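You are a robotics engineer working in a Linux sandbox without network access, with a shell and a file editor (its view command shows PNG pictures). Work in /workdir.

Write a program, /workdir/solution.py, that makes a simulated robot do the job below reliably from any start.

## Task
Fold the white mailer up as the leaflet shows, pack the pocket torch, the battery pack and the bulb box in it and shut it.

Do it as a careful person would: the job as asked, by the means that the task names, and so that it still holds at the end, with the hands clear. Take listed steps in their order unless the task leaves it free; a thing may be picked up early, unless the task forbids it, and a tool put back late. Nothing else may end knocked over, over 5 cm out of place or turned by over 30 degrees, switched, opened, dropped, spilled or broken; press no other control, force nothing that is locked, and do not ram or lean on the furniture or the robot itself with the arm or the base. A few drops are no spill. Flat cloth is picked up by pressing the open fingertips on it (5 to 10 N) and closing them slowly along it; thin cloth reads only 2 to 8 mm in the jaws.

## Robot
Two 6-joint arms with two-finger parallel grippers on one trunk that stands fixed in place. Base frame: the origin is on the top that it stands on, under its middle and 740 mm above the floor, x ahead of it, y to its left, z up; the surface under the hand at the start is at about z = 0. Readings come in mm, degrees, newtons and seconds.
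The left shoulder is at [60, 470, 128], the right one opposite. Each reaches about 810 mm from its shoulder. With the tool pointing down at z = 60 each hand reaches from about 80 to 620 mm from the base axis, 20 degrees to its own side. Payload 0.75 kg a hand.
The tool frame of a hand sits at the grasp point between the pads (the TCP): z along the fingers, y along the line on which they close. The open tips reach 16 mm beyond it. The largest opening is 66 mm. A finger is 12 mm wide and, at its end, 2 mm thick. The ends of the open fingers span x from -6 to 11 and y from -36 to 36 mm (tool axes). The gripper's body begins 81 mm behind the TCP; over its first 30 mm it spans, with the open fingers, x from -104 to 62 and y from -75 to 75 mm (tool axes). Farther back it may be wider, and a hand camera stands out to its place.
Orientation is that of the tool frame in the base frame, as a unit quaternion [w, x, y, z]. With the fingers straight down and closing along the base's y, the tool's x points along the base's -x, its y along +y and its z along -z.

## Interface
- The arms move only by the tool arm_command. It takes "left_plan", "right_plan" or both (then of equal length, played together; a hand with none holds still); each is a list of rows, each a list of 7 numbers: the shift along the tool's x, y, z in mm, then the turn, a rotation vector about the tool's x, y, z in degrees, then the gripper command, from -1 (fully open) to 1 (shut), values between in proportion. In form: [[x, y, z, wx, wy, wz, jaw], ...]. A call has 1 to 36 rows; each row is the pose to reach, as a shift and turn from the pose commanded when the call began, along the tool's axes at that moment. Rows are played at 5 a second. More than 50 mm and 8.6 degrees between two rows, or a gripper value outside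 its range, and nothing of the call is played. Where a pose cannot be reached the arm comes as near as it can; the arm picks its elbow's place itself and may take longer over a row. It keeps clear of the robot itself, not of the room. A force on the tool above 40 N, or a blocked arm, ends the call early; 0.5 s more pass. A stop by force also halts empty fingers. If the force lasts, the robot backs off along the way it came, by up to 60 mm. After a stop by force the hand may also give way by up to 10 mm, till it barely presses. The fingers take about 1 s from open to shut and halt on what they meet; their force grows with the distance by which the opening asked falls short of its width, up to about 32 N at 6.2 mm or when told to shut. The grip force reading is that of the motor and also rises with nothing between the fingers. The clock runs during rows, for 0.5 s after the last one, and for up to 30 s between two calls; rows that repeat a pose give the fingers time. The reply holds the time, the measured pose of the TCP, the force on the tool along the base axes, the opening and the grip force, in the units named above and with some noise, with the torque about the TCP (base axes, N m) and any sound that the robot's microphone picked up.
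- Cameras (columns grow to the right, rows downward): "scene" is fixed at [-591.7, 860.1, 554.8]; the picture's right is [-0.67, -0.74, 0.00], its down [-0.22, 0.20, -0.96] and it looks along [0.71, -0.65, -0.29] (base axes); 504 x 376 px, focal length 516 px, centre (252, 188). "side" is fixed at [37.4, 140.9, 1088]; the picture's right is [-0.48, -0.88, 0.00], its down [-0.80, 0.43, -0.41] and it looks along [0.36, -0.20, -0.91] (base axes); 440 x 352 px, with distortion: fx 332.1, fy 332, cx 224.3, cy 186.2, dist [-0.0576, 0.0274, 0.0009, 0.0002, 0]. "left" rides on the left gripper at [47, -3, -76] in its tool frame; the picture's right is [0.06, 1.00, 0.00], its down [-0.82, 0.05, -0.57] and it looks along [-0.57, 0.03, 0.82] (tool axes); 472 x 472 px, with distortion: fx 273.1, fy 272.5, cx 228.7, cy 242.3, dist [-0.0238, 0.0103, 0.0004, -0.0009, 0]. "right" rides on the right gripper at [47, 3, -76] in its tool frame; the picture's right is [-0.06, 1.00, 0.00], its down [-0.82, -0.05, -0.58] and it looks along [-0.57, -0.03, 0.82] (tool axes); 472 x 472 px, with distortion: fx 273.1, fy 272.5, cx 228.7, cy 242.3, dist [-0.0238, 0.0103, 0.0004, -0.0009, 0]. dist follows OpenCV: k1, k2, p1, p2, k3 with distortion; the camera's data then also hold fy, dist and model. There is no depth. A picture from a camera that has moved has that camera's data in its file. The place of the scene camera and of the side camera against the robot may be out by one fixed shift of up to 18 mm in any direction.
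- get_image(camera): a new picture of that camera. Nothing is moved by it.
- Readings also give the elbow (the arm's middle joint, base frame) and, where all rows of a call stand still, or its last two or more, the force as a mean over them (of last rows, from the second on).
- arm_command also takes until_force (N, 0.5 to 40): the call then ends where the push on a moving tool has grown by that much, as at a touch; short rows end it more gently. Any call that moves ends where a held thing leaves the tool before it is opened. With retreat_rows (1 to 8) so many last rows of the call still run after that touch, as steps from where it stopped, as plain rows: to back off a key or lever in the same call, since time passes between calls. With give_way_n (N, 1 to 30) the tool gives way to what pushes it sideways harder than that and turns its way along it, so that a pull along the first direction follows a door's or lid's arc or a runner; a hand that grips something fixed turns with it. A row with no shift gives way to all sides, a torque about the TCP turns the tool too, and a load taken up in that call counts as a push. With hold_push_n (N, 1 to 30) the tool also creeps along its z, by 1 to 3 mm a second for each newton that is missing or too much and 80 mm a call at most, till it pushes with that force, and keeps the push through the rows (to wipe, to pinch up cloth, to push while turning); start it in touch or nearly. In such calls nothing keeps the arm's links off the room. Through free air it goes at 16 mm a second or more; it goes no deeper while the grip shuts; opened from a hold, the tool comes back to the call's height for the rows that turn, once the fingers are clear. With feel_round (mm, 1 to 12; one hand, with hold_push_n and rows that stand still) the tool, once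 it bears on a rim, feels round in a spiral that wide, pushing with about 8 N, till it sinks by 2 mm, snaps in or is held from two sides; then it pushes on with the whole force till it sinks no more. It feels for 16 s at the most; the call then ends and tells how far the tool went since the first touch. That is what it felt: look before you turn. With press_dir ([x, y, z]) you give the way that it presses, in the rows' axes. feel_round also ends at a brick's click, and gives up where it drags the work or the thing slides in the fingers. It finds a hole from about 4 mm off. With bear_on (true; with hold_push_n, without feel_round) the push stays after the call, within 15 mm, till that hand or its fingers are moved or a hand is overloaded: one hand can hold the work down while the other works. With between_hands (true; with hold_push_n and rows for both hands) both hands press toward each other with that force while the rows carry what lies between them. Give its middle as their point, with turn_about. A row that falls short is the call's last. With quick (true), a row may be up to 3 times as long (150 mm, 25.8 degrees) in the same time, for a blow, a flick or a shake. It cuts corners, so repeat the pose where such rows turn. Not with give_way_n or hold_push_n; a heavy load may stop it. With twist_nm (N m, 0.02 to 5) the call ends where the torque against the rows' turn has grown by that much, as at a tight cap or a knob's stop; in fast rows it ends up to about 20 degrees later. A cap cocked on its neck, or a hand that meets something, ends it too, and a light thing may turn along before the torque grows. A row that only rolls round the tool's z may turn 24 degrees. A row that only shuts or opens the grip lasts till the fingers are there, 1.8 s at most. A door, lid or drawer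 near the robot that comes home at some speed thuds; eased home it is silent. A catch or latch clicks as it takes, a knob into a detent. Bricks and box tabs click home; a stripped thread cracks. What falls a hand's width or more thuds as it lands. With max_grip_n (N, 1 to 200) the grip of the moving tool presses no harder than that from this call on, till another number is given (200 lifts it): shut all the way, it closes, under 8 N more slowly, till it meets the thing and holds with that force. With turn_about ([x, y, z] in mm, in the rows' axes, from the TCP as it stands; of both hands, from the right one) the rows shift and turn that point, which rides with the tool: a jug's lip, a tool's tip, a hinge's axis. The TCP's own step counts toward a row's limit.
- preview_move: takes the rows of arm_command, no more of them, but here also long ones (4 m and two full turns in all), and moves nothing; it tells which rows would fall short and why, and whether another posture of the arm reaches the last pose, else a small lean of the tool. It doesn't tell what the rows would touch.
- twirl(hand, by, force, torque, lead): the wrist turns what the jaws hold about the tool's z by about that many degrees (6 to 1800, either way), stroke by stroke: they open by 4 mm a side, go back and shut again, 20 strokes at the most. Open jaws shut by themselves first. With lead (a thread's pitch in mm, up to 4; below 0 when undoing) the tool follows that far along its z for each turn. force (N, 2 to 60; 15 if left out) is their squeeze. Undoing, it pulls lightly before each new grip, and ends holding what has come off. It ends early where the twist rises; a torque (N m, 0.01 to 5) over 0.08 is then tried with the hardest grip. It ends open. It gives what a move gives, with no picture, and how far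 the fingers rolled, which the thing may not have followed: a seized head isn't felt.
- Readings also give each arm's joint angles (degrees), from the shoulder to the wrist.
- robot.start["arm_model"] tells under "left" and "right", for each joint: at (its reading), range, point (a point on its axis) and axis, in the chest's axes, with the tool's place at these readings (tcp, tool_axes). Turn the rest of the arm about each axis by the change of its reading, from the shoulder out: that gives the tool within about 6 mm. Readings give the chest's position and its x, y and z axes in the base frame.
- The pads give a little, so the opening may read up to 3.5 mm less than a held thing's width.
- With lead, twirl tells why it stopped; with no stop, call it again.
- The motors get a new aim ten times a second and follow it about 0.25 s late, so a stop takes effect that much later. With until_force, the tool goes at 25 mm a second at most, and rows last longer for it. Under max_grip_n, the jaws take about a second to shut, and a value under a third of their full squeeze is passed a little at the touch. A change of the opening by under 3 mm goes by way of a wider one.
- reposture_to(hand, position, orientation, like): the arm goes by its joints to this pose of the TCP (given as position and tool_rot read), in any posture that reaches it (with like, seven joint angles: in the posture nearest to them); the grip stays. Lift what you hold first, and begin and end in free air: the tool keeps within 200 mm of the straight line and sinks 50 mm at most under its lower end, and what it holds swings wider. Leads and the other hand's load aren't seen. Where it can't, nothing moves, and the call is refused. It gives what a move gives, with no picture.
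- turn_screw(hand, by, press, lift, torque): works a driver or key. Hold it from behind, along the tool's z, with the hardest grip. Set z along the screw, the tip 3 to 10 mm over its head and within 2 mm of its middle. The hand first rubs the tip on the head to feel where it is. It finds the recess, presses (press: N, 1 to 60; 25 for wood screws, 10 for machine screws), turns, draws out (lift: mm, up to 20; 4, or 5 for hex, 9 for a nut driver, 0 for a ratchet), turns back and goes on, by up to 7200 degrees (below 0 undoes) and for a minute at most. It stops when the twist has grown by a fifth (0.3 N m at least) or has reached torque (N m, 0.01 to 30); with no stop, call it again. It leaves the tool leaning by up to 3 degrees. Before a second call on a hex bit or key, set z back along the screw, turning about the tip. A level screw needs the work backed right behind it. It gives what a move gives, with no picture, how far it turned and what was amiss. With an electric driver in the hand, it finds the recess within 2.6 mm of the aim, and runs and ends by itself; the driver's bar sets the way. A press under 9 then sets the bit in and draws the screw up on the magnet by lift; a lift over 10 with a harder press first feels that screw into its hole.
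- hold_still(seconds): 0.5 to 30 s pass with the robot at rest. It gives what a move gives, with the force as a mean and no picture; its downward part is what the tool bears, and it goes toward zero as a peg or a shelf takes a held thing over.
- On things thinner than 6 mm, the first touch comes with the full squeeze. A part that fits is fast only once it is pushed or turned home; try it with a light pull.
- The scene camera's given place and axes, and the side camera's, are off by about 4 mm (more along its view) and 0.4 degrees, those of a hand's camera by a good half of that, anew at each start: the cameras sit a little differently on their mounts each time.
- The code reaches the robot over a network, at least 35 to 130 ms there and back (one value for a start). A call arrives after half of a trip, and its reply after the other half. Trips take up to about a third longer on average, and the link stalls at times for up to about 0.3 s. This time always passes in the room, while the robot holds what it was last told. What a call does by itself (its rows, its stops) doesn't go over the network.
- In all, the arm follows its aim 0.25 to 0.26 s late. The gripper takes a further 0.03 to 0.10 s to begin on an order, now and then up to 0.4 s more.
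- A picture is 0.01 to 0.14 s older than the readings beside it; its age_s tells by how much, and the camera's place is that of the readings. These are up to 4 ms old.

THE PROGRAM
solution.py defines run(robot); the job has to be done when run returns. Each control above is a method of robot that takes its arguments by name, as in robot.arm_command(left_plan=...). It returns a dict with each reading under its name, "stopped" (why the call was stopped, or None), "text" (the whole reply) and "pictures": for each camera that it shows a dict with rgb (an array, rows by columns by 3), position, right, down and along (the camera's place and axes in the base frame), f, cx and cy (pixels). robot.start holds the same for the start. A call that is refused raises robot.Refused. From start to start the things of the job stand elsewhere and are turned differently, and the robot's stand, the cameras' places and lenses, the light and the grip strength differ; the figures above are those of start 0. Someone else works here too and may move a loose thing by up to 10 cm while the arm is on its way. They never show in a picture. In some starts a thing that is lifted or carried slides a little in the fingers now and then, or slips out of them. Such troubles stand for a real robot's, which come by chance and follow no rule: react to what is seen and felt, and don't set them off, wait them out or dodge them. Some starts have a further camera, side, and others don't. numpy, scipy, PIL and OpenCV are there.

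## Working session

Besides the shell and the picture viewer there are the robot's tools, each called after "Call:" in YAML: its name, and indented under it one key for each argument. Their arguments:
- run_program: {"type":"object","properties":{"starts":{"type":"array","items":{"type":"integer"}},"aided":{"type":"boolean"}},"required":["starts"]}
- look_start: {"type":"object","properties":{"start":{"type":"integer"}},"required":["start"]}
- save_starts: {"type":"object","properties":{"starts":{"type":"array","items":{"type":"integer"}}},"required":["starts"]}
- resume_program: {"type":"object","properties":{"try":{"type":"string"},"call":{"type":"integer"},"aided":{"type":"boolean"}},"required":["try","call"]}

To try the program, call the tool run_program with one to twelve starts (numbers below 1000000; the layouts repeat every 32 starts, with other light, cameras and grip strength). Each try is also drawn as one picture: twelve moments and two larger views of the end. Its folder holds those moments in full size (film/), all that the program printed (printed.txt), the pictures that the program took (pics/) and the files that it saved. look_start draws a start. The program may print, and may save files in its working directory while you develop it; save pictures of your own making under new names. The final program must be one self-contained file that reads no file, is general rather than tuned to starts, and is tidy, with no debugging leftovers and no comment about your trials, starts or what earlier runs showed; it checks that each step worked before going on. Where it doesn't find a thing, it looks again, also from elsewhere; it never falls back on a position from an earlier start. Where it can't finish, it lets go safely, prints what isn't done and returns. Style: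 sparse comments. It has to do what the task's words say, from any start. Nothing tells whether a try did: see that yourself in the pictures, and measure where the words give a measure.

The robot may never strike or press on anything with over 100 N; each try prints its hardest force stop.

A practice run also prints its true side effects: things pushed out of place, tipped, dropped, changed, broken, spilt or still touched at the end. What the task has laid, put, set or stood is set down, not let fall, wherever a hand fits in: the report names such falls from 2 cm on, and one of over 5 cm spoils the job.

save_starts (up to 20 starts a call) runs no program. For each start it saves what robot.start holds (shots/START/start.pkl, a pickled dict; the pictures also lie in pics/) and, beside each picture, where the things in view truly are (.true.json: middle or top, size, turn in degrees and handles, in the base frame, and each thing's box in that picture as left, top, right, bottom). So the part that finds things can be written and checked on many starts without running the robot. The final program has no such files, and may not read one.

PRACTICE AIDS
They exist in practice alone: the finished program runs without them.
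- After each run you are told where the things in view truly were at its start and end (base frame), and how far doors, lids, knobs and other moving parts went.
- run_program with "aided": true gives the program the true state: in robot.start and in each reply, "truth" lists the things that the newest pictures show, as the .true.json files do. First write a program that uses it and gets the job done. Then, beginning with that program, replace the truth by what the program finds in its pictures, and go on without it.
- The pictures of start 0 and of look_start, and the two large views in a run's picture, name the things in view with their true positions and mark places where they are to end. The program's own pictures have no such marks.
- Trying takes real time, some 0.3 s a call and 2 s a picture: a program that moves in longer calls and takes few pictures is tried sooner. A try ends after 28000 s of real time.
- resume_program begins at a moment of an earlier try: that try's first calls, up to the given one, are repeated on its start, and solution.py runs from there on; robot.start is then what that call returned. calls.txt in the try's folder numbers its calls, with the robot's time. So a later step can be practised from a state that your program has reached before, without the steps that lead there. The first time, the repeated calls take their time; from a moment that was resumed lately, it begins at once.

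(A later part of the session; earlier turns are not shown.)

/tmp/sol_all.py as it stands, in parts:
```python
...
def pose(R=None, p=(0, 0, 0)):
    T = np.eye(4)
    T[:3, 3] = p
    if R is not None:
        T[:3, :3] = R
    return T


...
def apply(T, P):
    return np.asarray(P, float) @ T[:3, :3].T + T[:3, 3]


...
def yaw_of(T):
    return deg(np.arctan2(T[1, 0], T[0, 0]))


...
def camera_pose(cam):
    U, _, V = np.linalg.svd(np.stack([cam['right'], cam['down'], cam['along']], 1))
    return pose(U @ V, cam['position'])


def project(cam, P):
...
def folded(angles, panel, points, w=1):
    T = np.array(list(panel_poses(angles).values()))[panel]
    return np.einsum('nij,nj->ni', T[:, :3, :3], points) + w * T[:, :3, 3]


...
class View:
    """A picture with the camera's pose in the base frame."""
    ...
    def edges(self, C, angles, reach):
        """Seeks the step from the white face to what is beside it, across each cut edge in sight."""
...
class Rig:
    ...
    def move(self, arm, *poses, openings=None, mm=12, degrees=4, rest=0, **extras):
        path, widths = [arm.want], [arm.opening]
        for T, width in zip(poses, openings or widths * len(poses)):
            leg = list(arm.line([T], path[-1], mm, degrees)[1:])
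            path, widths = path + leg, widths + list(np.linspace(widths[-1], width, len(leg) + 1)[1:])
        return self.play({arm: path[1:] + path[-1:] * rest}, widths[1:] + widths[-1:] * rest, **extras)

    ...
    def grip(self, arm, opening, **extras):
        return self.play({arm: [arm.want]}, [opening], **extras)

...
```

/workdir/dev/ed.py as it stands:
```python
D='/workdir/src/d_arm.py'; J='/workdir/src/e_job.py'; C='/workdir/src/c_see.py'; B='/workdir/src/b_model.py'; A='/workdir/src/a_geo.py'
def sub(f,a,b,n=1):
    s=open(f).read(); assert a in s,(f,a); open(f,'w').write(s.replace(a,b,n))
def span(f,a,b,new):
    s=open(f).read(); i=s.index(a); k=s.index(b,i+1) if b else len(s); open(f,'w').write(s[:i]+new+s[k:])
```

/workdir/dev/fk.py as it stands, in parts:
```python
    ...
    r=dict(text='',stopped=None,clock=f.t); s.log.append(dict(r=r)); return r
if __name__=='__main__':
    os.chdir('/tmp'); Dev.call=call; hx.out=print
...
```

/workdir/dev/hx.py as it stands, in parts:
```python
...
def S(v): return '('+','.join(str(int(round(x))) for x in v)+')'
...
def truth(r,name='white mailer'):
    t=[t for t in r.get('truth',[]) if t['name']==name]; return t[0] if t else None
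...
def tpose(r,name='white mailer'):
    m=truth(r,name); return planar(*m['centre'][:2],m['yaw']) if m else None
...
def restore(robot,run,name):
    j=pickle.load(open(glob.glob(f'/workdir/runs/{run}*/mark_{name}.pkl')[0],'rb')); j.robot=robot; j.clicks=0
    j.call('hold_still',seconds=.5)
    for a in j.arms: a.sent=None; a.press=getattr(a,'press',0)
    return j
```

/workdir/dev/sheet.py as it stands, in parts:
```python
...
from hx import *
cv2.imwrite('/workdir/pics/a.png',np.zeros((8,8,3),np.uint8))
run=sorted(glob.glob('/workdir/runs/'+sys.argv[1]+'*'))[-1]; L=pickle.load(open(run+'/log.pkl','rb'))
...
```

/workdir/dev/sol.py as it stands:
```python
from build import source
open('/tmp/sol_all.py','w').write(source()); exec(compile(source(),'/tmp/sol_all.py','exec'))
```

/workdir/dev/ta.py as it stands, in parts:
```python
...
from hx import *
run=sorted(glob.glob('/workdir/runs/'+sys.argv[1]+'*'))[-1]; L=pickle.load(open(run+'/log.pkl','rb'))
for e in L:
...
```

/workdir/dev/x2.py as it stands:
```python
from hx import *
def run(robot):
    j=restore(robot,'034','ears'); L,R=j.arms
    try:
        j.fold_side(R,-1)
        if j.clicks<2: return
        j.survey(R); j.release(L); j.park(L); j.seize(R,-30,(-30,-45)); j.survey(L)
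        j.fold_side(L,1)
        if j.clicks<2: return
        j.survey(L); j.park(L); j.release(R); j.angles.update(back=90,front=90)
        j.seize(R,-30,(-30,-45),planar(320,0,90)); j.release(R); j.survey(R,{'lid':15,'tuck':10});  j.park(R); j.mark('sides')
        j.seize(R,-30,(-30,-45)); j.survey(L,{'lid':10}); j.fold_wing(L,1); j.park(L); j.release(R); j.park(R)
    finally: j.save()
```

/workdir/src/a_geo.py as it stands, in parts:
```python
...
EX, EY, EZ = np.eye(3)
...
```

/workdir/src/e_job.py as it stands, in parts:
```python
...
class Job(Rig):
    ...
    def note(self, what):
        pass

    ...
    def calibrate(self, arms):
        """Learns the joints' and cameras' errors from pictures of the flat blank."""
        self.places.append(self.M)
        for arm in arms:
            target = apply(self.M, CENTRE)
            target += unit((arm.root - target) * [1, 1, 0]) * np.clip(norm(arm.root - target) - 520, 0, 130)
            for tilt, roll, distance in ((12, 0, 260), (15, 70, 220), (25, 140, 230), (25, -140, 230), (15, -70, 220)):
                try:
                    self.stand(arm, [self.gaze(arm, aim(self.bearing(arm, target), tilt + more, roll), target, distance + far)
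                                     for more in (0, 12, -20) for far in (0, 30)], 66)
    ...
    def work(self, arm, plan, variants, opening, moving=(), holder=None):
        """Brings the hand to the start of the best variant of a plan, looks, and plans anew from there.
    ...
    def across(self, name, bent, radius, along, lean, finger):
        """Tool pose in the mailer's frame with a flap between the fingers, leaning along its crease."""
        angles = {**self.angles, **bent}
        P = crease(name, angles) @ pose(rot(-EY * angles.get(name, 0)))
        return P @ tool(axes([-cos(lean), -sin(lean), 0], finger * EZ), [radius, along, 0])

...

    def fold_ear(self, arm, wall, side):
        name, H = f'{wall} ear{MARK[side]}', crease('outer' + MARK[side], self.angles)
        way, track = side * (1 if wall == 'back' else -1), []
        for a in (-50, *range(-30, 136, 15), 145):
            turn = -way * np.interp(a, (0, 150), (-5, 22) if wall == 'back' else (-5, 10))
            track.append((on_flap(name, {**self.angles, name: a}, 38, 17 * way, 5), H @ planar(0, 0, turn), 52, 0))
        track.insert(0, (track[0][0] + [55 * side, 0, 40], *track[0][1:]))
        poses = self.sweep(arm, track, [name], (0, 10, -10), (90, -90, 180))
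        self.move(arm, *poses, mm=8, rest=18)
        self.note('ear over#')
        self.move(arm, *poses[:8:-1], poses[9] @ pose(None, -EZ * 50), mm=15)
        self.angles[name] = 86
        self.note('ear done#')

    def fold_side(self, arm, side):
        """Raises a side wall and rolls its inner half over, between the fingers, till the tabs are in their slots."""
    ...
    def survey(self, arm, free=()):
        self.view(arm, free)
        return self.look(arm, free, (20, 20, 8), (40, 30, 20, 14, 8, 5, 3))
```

```bash
cd /workdir; cat runs/037*/dbg.txt | cut -c1-150
```

```text
216 work 1 cost 29: front=90 M(1,0,1)
221 look 32 0.76 : M(1,0,1)
225 prised 62.3: i-=36 r-=2 M(1,0,1) r(-185,-16,22) e(-2,-1,3) F(-9,5,17)
228 look 42 0.66 inner-~15 [23 31]: i-=14 r-=0 M(1,-3,0)
228 work (0, 90, 0) cost 6: M(1,-3,0)
234 look 39 0.42 : M(1,-3,0)
236 risen: be-=90 fe+=72 i-=28 o-=90 r-=9 M(2,-5,0) r(-57,-22,113) e(-1,-1,1) F(-5,3,0)
237 left: be-=86 i-=16 o-=48 r-=1 M(2,-5,0) r(-162,-18,28) e(0,2,0) F(-1,0,2)
238 again: be-=89 o-=87 M(2,-5,0) r(-117,-21,59) e(-1,-1,1) F(-4,4,0)
239 roll 19: be-=90 i-=24 o-=90 r-=11 M(2,-5,0) r(-109,-21,58) e(-2,-1,-1) F(-7,5,2)
240 roll 20: fe-=99 i-=29 r-=31 M(2,-5,0) r(-103,-22,55) e(-5,-2,0) F(-8,5,4)
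241 roll 21: be-=94 fe-=100 r-=58 M(2,-5,0) r(-94,-24,49) e(-2,-4,2) F(-6,3,4)
242 roll 22: be-=97 fe-=90 i-=51 r-=70 M(2,-5,0) r(-89,-23,35) e(1,-3,2) F(-1,-1,6)
243 roll 23: be-=93 i-=65 M(2,-5,0) r(-75,-22,35) e(-1,-2,2) F(-5,3,2)
244 roll 24: be-=89 i-=77 o-=88 r-=67 M(2,-5,0) r(-73,-22,25) e(0,-2,1) F(-5,2,2)
  245 !! stopped in row 2 (right hand): the held thing left the tool; the commanded pose is now the measured one
247 roll 25: i-=88 r-=63 M(2,-6,0) r(-75,-23,21) e(0,-3,3) F(-1,2,2)
250 turn 8.8: back=79 i-=119 o-=90 r-=60 M(2,-6,0) r(-85,-22,17) e(0,-2,3) F(-6,2,1)
251 eased: i-=114 r-=54 M(2,-6,0) r(-84,-21,17) e(2,-1,3) F(-4,3,1)
254 turn 9.2: i-=118 r-=61 M(2,-7,0) r(-86,-21,16) e(0,-1,2) F(-6,3,2)
255 eased: i-=112 r-=57 M(2,-7,1) r(-84,-21,17) e(1,-1,2) F(-5,3,1)
258 turn 8.8: i-=116 r-=64 M(2,-9,1) r(-85,-21,16) e(0,-1,2) F(-6,3,2)
259 eased: i-=110 r-=59 M(2,-9,1) r(-84,-21,16) e(1,-1,2) F(-3,2,1)
262 turn 9.0: back=81 i-=114 r-=66 M(2,-10,1) r(-85,-21,17) e(0,-1,2) F(-7,5,2)
263 eased: i-=108 r-=61 M(2,-10,1) r(-84,-21,17) e(2,-1,2) F(-3,2,1)
265 side done: be-=86 i-=69 o-=52 r-=39 M(0,-8,1) t1 r(-86,-21,106) e(-1,-1,1) F(1,0,-3)
```

```bash
cd /workdir/dev; python3 - <<'E'
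from ed import *
sub(J,"    def fold_ear(self",'''    def upright(self, arm, side):
        """Takes the lid by a wing and brings the back wall upright."""
        def plan(variant):
            A, B = (self.M @ self.across('lid', {'back': a}, 55, -100 * side, *variant) for a in ((self.angles['back'] + 90) / 2, 94))
            return [A @ pose(None, -EZ * 65), A, B, B @ pose(None, -EZ * 70)]

        poses = self.work(arm, plan, list(itertools.product(-side * np.array([45, 60, 75]), (1, -1))), 66)
        self.move(arm, *poses[:3], openings=[66, 66, 6], mm=8, rest=6)
        self.note('upright')
        self.grip(arm, 50)
        self.move(arm, poses[3], mm=20)
        self.angles['back'] = 88
        self.note('upright done')

    def fold_ear(self''')
sub('x2.py',"        j.fold_side(R,-1)","        j.upright(R,-1); j.survey(R,{'back':5}); j.fold_side(R,-1)")
E
WHY=22 TOP=1 python3 fk.py x2 2 'shut,wing,ear,turn,push,eas,pin,roll' | cut -c1-170
```

```text
216 work (np.int64(75), 1) cost 2:
220 upright: r(-100,44,119) e(0,0,0) F(-2,3,0)
222 upright done: r(-168,42,137) e(0,0,0) F(-2,3,0)
      0 fast 5 room 46 q5 45 clear 2 at 18/31 sph2 2 vs (-84,-24,60) q(37,3,125,2,50,34)
226 work 1 cost 29:
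233 prised 66.2: r(-183,-15,19) e(0,0,0) F(-2,3,0)
235 work (0, 90, 0) cost 18:
241 risen: r(-57,-20,112) e(0,0,0) F(-2,3,0)
242 left: r(-162,-20,28) e(0,0,0) F(-2,3,0)
243 again: r(-116,-20,59) e(0,0,0) F(-2,3,0)
268 side done: r(-85,-20,105) e(0,0,0) F(-2,3,0)
time 93 cpu 1
```

Call:
resume_program:
  try: "034_start2"
  call: 215
  aided: true

```text
start 2: the program ran to its end; ended at 652 s after 185 calls; force stops 0; side effects: none; picture: runs/038_start2/film.png
truly, at the start (base frame, mm): white mailer middle [247.0, -228.0, 2.0], turned -22.0 degrees; pocket torch middle [390.0, 185.0, 9.0], turned -54.0 degrees; white mailer inside top [249.0, -225.0, 3.0], turned -22.0 degrees; battery pack middle [231.0, -447.0, 8.0], turned 1.0 degrees; bulb box middle [353.0, -453.0, 8.0], turned 112.0 degrees; white mailer tuck flap middle [340.0, -2.0, 2.0], turned to -0.0 degrees (shut 90.0, open 0.0); white mailer lid middle [311.0, -74.0, 2.0], turned to -0.0 degrees (shut 90.0, open 0.0); white mailer left lid wing middle [218.0, -36.0, 2.0], turned to 0.0 degrees (shut 90.0, open 0.0); white mailer back wall middle [279.0, -150.0, 2.0], turned to -0.0 degrees (shut 90.0, open 0.0); white mailer left back ear middle [179.0, -111.0, 2.0], turned to 0.0 degrees (shut 90.0, open 0.0); white mailer right lid wing middle [403.0, -112.0, 2.0], turned to 0.0 degrees (shut 90.0, open 0.0); white mailer right front ear middle [316.0, -346.0, 2.0], turned to -0.0 degrees (shut 90.0, open 0.0); white mailer right back ear middle [379.0, -193.0, 2.0], turned to 0.0 degrees (shut 90.0, open 0.0); white mailer right inner wall middle [422.0, -300.0, 2.0], turned to 0.0 degrees (shut 90.0, open 0.0); white mailer right wall top middle [391.0, -287.0,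 2.0], turned to 0.0 degrees (shut 90.0, open 0.0); white mailer right outer wall middle [358.0, -274.0, 2.0], turned to -0.0 degrees (shut 90.0, open 0.0)
truly, at the end (base frame, mm): white mailer middle [323.0, -8.0, 2.0], turned 92.0 degrees; pocket torch middle [390.0, 185.0, 9.0], turned -54.0 degrees; white mailer inside top [319.0, -8.0, 3.0], turned 92.0 degrees; battery pack middle [231.0, -447.0, 8.0], turned 1.0 degrees; bulb box middle [353.0, -453.0, 8.0], turned 112.0 degrees; reflector cup middle [328.0, 435.0, 12.0], turned -90.0 degrees; lens disc middle [408.0, 360.0, 9.0], turned -90.0 degrees; lens disc middle [408.0, 435.0, 9.0], turned -90.0 degrees; lamp module middle [258.0, 360.0, 8.0], turned -90.0 degrees; reflector cup middle [328.0, 285.0, 12.0], turned -90.0 degrees; lens disc middle [408.0, 285.0, 9.0], turned -90.0 degrees; alloy thumb nut middle [483.0, 380.0, 9.0], turned 90.0 degrees; lamp module middle [258.0, 285.0, 8.0], turned -90.0 degrees; driver block middle [503.0, 440.0, 13.0], turned -90.0 degrees; switch cap middle [488.0, 285.0, 8.0], turned -90.0 degrees; alloy thumb nut middle [533.0, 335.0, 9.0], turned 90.0 degrees
truly, parts that move: white mailer tuck flap turns from 90 (shut) to 0 (open) degrees: -0 at the start, -0 to 20 on the way, 19.7 at the end; white mailer lid turns from 90 (shut) to 0 (open) degrees: -0 at the start, -0 to 3.1 on the way, 0.8 at the end; white mailer left lid wing turns from 90 (shut) to 0 (open) degrees: 0 at the start, 0 to 0.9 on the way, 0.7 at the end; white mailer back wall turns from 90 (shut) to 0 (open) degrees: -0 at the start, -0 to 92.6 on the way, 88.2 at the end; white mailer left back ear turns from 90 (shut) to 0 (open) degrees: 0 at the start, 0 to 90.2 on the way, 89.4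 at the end; white mailer right lid wing turns from 90 (shut) to 0 (open) degrees: 0 at the start, 0 to 149 on the way, 85.7 at the end; white mailer right front ear turns from 90 (shut) to 0 (open) degrees: -0 at the start, -0 to 90.1 on the way, 89.5 at the end; white mailer right back ear turns from 90 (shut) to 0 (open) degrees: 0 at the start, 0 to 90.1 on the way, 89.4 at the end
```

```bash
cd /workdir; cat runs/038*/dbg.txt | cut -c1-150
```

```text
216 work (np.int64(75), 1) cost 2: front=90 M(1,0,1)
219 look 116 0.63 : M(3,1,1)
220 upright: back=93 M(3,1,1) r(-99,44,118) e(1,1,-1) F(0,4,1)
222 upright done: back=89 M(3,1,1) r(-167,41,138) e(1,-1,1) F(0,-3,-2)
226 look 86 0.40 back~89: M(3,1,1)
226 work 1 cost 29: M(3,1,1)
230 look 32 0.76 : M(3,1,1)
234 prised 61.3: fe+=72 fe-=87 i-=33 r-=3 M(3,1,1) r(-184,-16,22) e(-1,-1,3) F(-7,5,15)
237 look 42 0.67 inner-~10 [30 40]: i-=13 r-=-0 M(1,-3,0)
237 work (0, 90, 0) cost 17: M(1,-3,0)
242 look 26 0.34 : M(1,-4,0)
244 risen: be-=90 fe-=90 i-=27 o-=90 r-=10 M(2,-6,0) r(-57,-22,111) e(0,-2,-1) F(-5,3,0)
245 left: be-=86 i-=15 o-=48 r-=1 M(2,-6,0) r(-162,-18,26) e(0,2,-2) F(-1,1,2)
246 again: be-=89 o-=88 M(2,-6,0) r(-117,-21,58) e(-1,-1,-1) F(-4,4,2)
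247 roll 19: i-=22 o-=90 r-=11 M(2,-6,0) r(-110,-21,56) e(-3,-1,-2) F(-8,6,2)
248 roll 20: i-=26 r-=41 M(2,-6,0) r(-102,-23,54) e(-3,-3,-1) F(-8,5,4)
249 roll 21: r-=64 M(2,-6,0) r(-93,-24,48) e(0,-3,1) F(-4,3,5)
250 roll 22: r-=96 M(2,-6,0) r(-89,-21,33) e(0,-1,0) F(0,-1,5)
251 roll 23: i-=31 r-=98 M(2,-6,0) r(-74,-22,34) e(0,-2,1) F(-5,4,4)
252 roll 24: i-=41 M(2,-6,0) r(-72,-23,26) e(0,-3,2) F(-5,3,4)
253 roll 25: i-=54 M(2,-6,0) r(-75,-23,20) e(0,-3,1) F(-4,2,4)
256 turn 23.7: i-=70 r-=92 M(2,-6,0) r(-78,-22,21) e(7,-2,7) F(-4,2,9)
257 eased: i-=76 r-=87 M(1,-5,0) r(-79,-22,18) e(6,-1,4) F(0,0,4)
260 turn 9.1: fe+=70 i-=107 r-=73 M(1,-5,0) r(-87,-21,18) e(-1,-1,3) F(-11,6,8)
261 eased: i-=99 r-=80 M(1,-5,0) r(-83,-23,16) e(2,-3,1) F(-4,2,3)
  262 !!  heard: click, click
264 turn 9.3: i-=97 r-=83 M(1,-5,1) r(-87,-21,15) e(-2,-1,0) F(-7,5,0)
265 eased: M(1,-5,1) r(-85,-21,16) e(1,-1,1) F(-6,3,0)
267 side done: M(1,-5,1) r(-85,-21,104) e(0,-1,-1) F(1,0,-3)
271 look 28 0.21 : M(1,-5,0)
275 work (-45, -1) cost 2: fe+=67 M(-1,-7,1)
281 look 5 0.17 : M(-1,-7,1)
283 seized 3.6: i-=93 r-=87 M(-6,0,7) r(-27,-54,46) e(3,-1,4) F(-2,3,6)
286 look 75 0.30 : M(-6,-1,7)
286 work -1 cost 29: M(-6,-1,7)
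290 look 4 0.09 : M(-5,-1,6)
294 prised 44.2: i+=6 r+=-2 M(-5,-1,6) l(179,-15,17) e(-4,0,-2) F(3,1,8)
297 look 42 0.63 inner+~3 [27 33]: fe+=80 M(1,-3,0)
297 work -1 cost 25: M(1,-3,0)
302 look 32 0.57 : M(1,-4,0)
306 prised 60.1: i+=41 r+=1 M(1,-4,0) l(185,-14,22) e(2,1,3) F(11,4,14)
309 look 55 0.62 inner+~15 [32 47]: fe+=84 i+=18 M(2,-4,1)
309 work (0, -90, 0) cost 20: M(2,-4,1)
315 look 78 0.66 : M(2,-1,1)
317 risen: be+=88 fe+=90 i+=30 o+=90 r+=8 M(1,-3,1) l(57,-21,114) e(0,-1,2) F(7,3,0)
318 left: back=87 be+=83 fe+=87 i+=20 o+=47 r+=1 M(1,-3,1) l(162,-18,30) e(0,2,1) F(4,2,2)
319 again: be+=89 fe+=89 o+=87 M(1,-3,1) l(118,-20,61) e(1,0,2) F(7,2,1)
320 roll 19: i+=28 o+=90 r+=11 M(1,-3,1) l(108,-21,59) e(2,-1,1) F(10,4,3)
321 roll 20: i+=32 r+=31 M(1,-3,1) l(101,-22,57) e(2,-2,2) F(11,3,4)
322 roll 21: i+=34 r+=54 M(1,-3,1) l(92,-23,51) e(0,-3,4) F(6,3,4)
323 roll 22: r+=77 M(1,-3,1) l(86,-21,40) e(-3,-1,6) F(4,1,4)
324 roll 23: i+=32 r+=96 M(1,-3,1) l(74,-21,38) e(0,-1,4) F(7,2,2)
325 roll 24: i+=38 r+=99 M(1,-3,0) l(72,-22,30) e(-1,-2,6) F(8,2,4)
  326 !! stopped in row 2 (left hand): the held thing left the tool; the commanded pose is now the measured one
328 roll 25: i+=55 M(2,-4,0) l(76,-24,24) e(1,-4,6) F(10,3,5)
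331 turn 22.8: i+=65 r+=96 M(3,-3,0) l(80,-22,27) e(-5,-2,12) F(8,2,4)
332 eased: i+=64 M(4,-1,0) l(81,-20,23) e(-4,1,9) F(7,3,2)
335 turn 9.4: i+=109 i-=91 r+=71 r-=88 M(3,-3,-1) l(87,-23,22) e(2,-3,7) F(14,4,3)
336 eased: i+=99 r+=80 M(3,-4,-1) l(86,-21,19) e(0,-1,5) F(9,3,1)
  337 !!  heard: click, click
339 turn 9.0: i+=97 r+=83 M(4,-4,-2) t1 l(87,-22,17) e(2,-2,2) F(12,4,-1)
340 eased: M(4,-7,-3) t1 l(87,-22,17) e(2,-2,2) F(11,3,0)
342 side done: M(4,-7,-4) t1 l(87,-20,103) e(2,0,-2) F(-1,0,-3)
347 look 27 0.16 : M(4,-7,-4) t1
350 work (-45, -1) cost 0: M(3,-5,-4)
356 look 4 0.67 : M(3,-5,-4)
358 seized 3.0: i-=89 r-=90 M(-2,-2,4) r(-26,-54,47) e(4,-1,5) F(-2,3,6)
360 carried: M(-4,-3,1) r(-30,-55,47) e(-1,-3,5) F(-5,4,4)
365 look 21 0.17 lid~1 tuck~20: M(-6,0,0)
MARK sides 366 clock [602.4]
366 work (-45, -1) cost 3: M(-6,0,0)
372 look 13 0.76 : M(-6,0,0)
374 seized 2.1: M(-6,-1,0) r(-28,-53,44) e(2,0,2) F(-4,4,2)
376 look 39 0.27 lid~-0: M(-6,-1,0)
376 work (0, 90, np.int64(15)) cost 6: M(-6,-1,0)
382 look 26 0.24 : M(-5,-1,0) t1
384 wing 1 w0.1: w+=4 M(-5,-1,0) t1 l(121,57,117) e(0,2,-1) F(4,4,1)
386 wing 3 w32.6: w+=31 M(-5,-4,0) t1 l(106,41,115) e(2,1,-2) F(5,4,1)
388 wing 5 w52.0: w+=67 M(-5,-4,0) t2 l(78,30,117) e(3,-1,0) F(7,1,1)
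390 wing 7 w48.7: lid=3 w+=105 M(-8,-2,3) t2 l(47,32,117) e(1,-1,0) F(6,2,1)
392 wing 9 w20.6: w+=149 M(-8,-3,2) t1 l(37,42,116) e(2,-2,-1) F(4,5,2)
396 wing done: lid=1 w+=86 M(-7,-3,2) t1 l(125,60,135) e(0,0,1) F(-5,-1,-3)
```

```bash
cd /workdir/dev; cat > ov.py <<'E'
import sys
from hx import *
def load(run):
    return pickle.load(open(sorted(glob.glob('/workdir/runs/'+run+'*'))[-1]+'/log.pkl','rb'))
def getview(e):
    name=e['args']['camera']; cam=e['r']['pictures'][name]
    if name not in e['arms']: return View(cam,camera_pose(cam))
    a=e['arms'][name]; return View(cam,a['T']@a['X'])
def true_state(e):
    m=truth(e['r']); return (tpose(e['r']) if m else e['M']),{**e['ang'],**e['ta']}
def draw(v,fit,w=500,txt=''):
    k=w/v.cam['rgb'].shape[1]; im=cv2.resize(v.cam['rgb'],None,fx=k,fy=k,interpolation=cv2.INTER_CUBIC); C=fit.cameras[0]
    panel,P,n,target,clear=v.edges(C,fit.angles,3)[:5]; uv=project(v.cam,apply(inv(C),folded(fit.angles,panel,P))); d=np.abs((uv*n).sum(1)-target)
    for u,c,x in zip(uv,clear,d): cv2.circle(im,tuple(int(16*((t+.5)*k-.5)) for t in u),24,(0,255,0) if c and x<1.2 else (255,0,0) if c else (0,0,255),-1,cv2.LINE_AA,4)
    im=np.ascontiguousarray(im[::-1,::-1]); cv2.putText(im,txt,(4,16),0,.5,(255,0,255),1); return im
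def show(ims,nc):
    while len(ims)%nc: ims.append(ims[0]*0)
    cv2.imwrite('/workdir/pics/a.png',np.vstack([np.hstack(ims[i:i+nc]) for i in range(0,len(ims),nc)])[...,::-1])
if __name__=='__main__':
    L=load(sys.argv[1]); ims=[]
    for e in L:
        if str(e['n']) in sys.argv[2].split(','):
            v=getview(e); M,ang=true_state(e); f=Fit([v],M,ang,slide=(3,3,1),reaches=(6,4,3)); d=inv(M)@f.M
            t=f"{e['n']} {f.matched} {f.share:.2f} {S([*d[:2,3],yaw_of(d)])}"; print(t); ims.append(draw(v,f,int(sys.argv[3]),t))
    show(ims,int(sys.argv[4]))
E
python3 ov.py 038 226,271,286,347,365,376 500 3
```

```text
226 77 0.36 (-1,-1,-1)
271 31 0.31 (0,0,0)
286 106 0.49 (-1,2,0)
347 46 0.31 (-2,3,1)
365 26 0.25 (1,-1,-1)
376 43 0.27 (-2,-1,1)
```

View /workdir/pics/a.png

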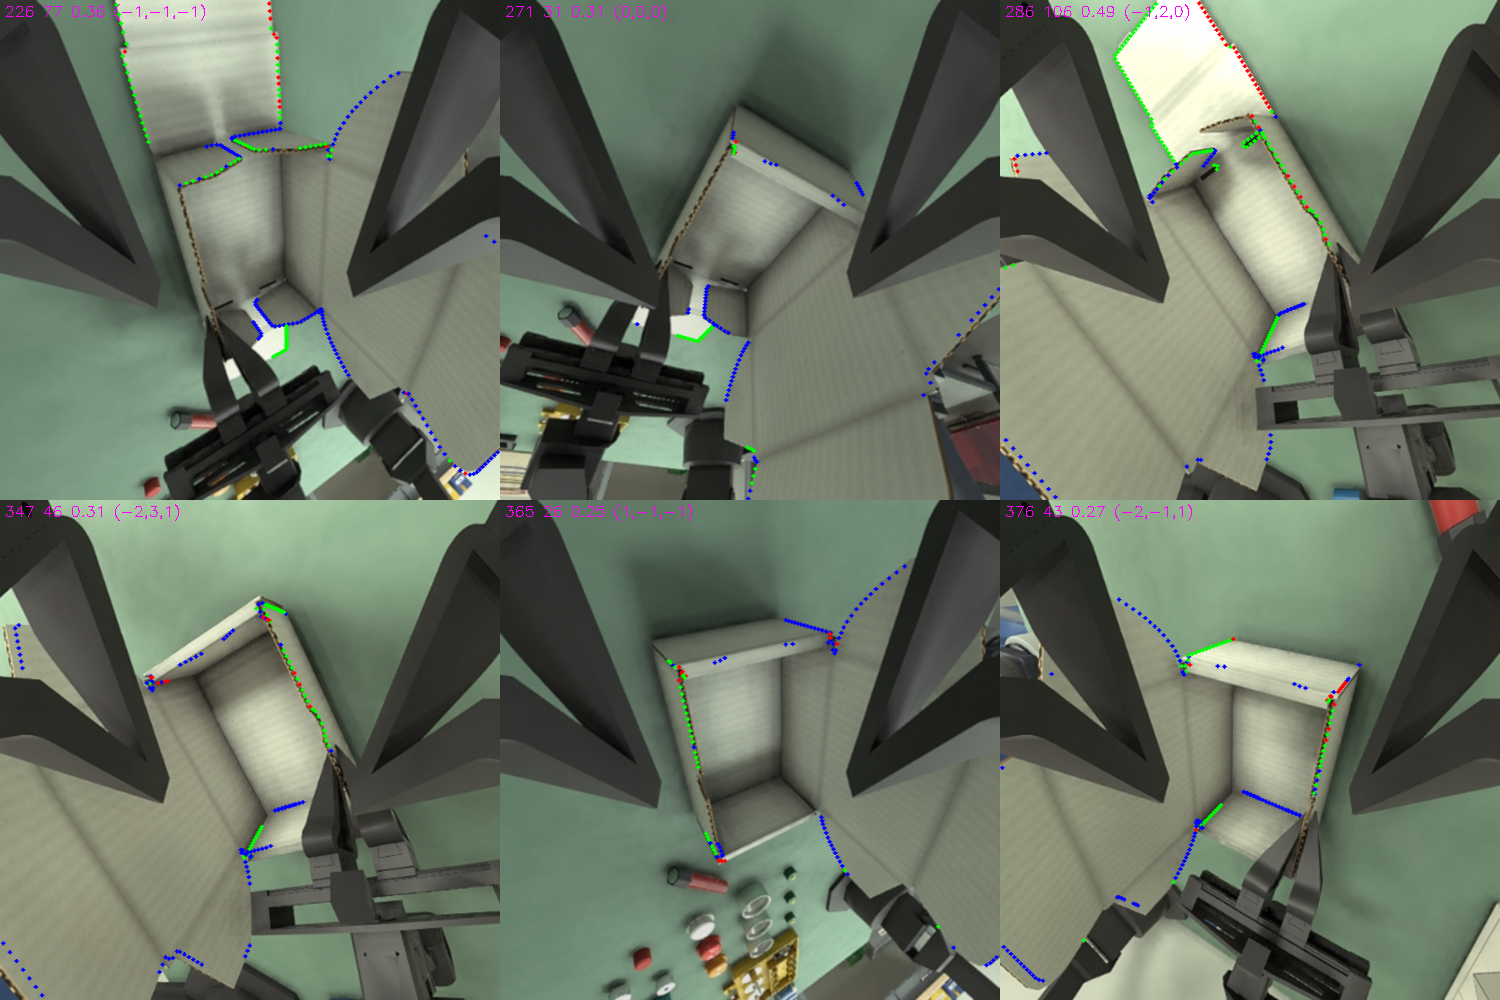

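```bash
cd /workdir/dev; cat > /tmp/t1.py <<'E'
import sys; sys.path.insert(0,'/workdir/dev')
from ov import *
L=load('038'); ims=[]
def chroma(rgb):
    f=np.log(cv2.GaussianBlur(rgb.astype(np.float32),(0,0),1.)+8); return f[...,1]-f[...,0], f[...,1]-f[...,2]
def vis(rgb,w=300):
    a,b=chroma(rgb); o=cv2.applyColorMap(np.clip((a+.15)/.6*255,0,255).astype(np.uint8),cv2.COLORMAP_JET)[...,::-1]
    return [cv2.resize(x,(w,w)) for x in (rgb,o)]
for e in L:
    if e['n'] in (271,286,365): ims+=vis(getview(e).cam['rgb'][::-1,::-1])
for s in (1,5,7,12,20,28,1001):
    st=pickle.load(open(f'/workdir/shots/{s}/start.pkl','rb')); ims+=vis(st['pictures']['right']['rgb'][::-1,::-1])
show(ims,4+0*6)
import glob
for s in sorted(os.listdir('/workdir/shots'),key=int)[:24]:
    st=pickle.load(open(f'/workdir/shots/{s}/start.pkl','rb')); o=s
    for c in ('left','right','scene'):
        rgb=st['pictures'][c]['rgb']; a,b=chroma(rgb); m=rgb[...,1]>80
        h,ed=np.histogram(a[m],np.arange(-.3,.7,.02)); h=gaussian_filter(h.astype(float),1); pk=[i for i in range(1,len(h)-1) if h[i]>h[i-1] and h[i]>=h[i+1] and h[i]>.03*h.max()]
        o+=f' {c[0]} '+','.join(f'{ed[i]+.01:.2f}' for i in pk)
    print(o)
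E
python3 /tmp/t1.py
```

```text
0 l -0.09,0.03,0.21 r 0.03,0.19 s 0.07,0.21
1 l -0.07,0.07,0.23 r 0.09,0.23 s 0.09,0.23
2 l 0.01,0.17 r 0.05,0.21 s 0.07,0.21
3 l -0.11,0.01,0.19 r 0.07,0.21 s 0.05,0.21
4 l 0.07,0.25 r 0.05,0.19 s 0.05,0.19
5 l 0.01,0.09,0.25 r 0.03,0.19 s 0.07,0.23
6 l 0.05,0.21 r 0.03,0.19 s 0.05,0.21
7 l -0.09,0.05,0.23 r 0.05,0.21 s 0.03,0.19
8 l 0.09,0.25 r 0.07,0.21 s 0.09,0.23
9 l 0.01,0.17 r 0.07,0.23 s 0.07,0.23
10 l 0.05,0.21 r 0.07,0.23 s 0.09,0.23
11 l 0.05,0.21 r 0.05,0.21 s 0.09,0.23
12 l -0.09,0.05,0.21 r 0.03,0.21 s 0.07,0.23
13 l -0.13,0.01,0.17 r 0.09,0.23 s 0.07,0.21
14 l 0.07,0.23 r 0.07,0.23 s 0.07,0.23
15 l 0.01,0.17 r 0.05,0.21 s 0.05,0.21
16 l -0.15,-0.03,0.15 r 0.03,0.19 s 0.05,0.19
17 l 0.11,0.29 r 0.07,0.23 s 0.05,0.21
18 l -0.07,0.05,0.23 r 0.13,0.27 s 0.05,0.21
19 l -0.09,0.01,0.21 r 0.01,0.19 s 0.05,0.19
20 l -0.03,0.11 r 0.07,0.23 s 0.05,0.21
21 l 0.05,0.21 r -0.01,0.15 s 0.09,0.23
22 l -0.07,0.03,0.23 r 0.07,0.21 s 0.07,0.21
23 l 0.05,0.27 r 0.05,0.21 s -0.03,0.13
```

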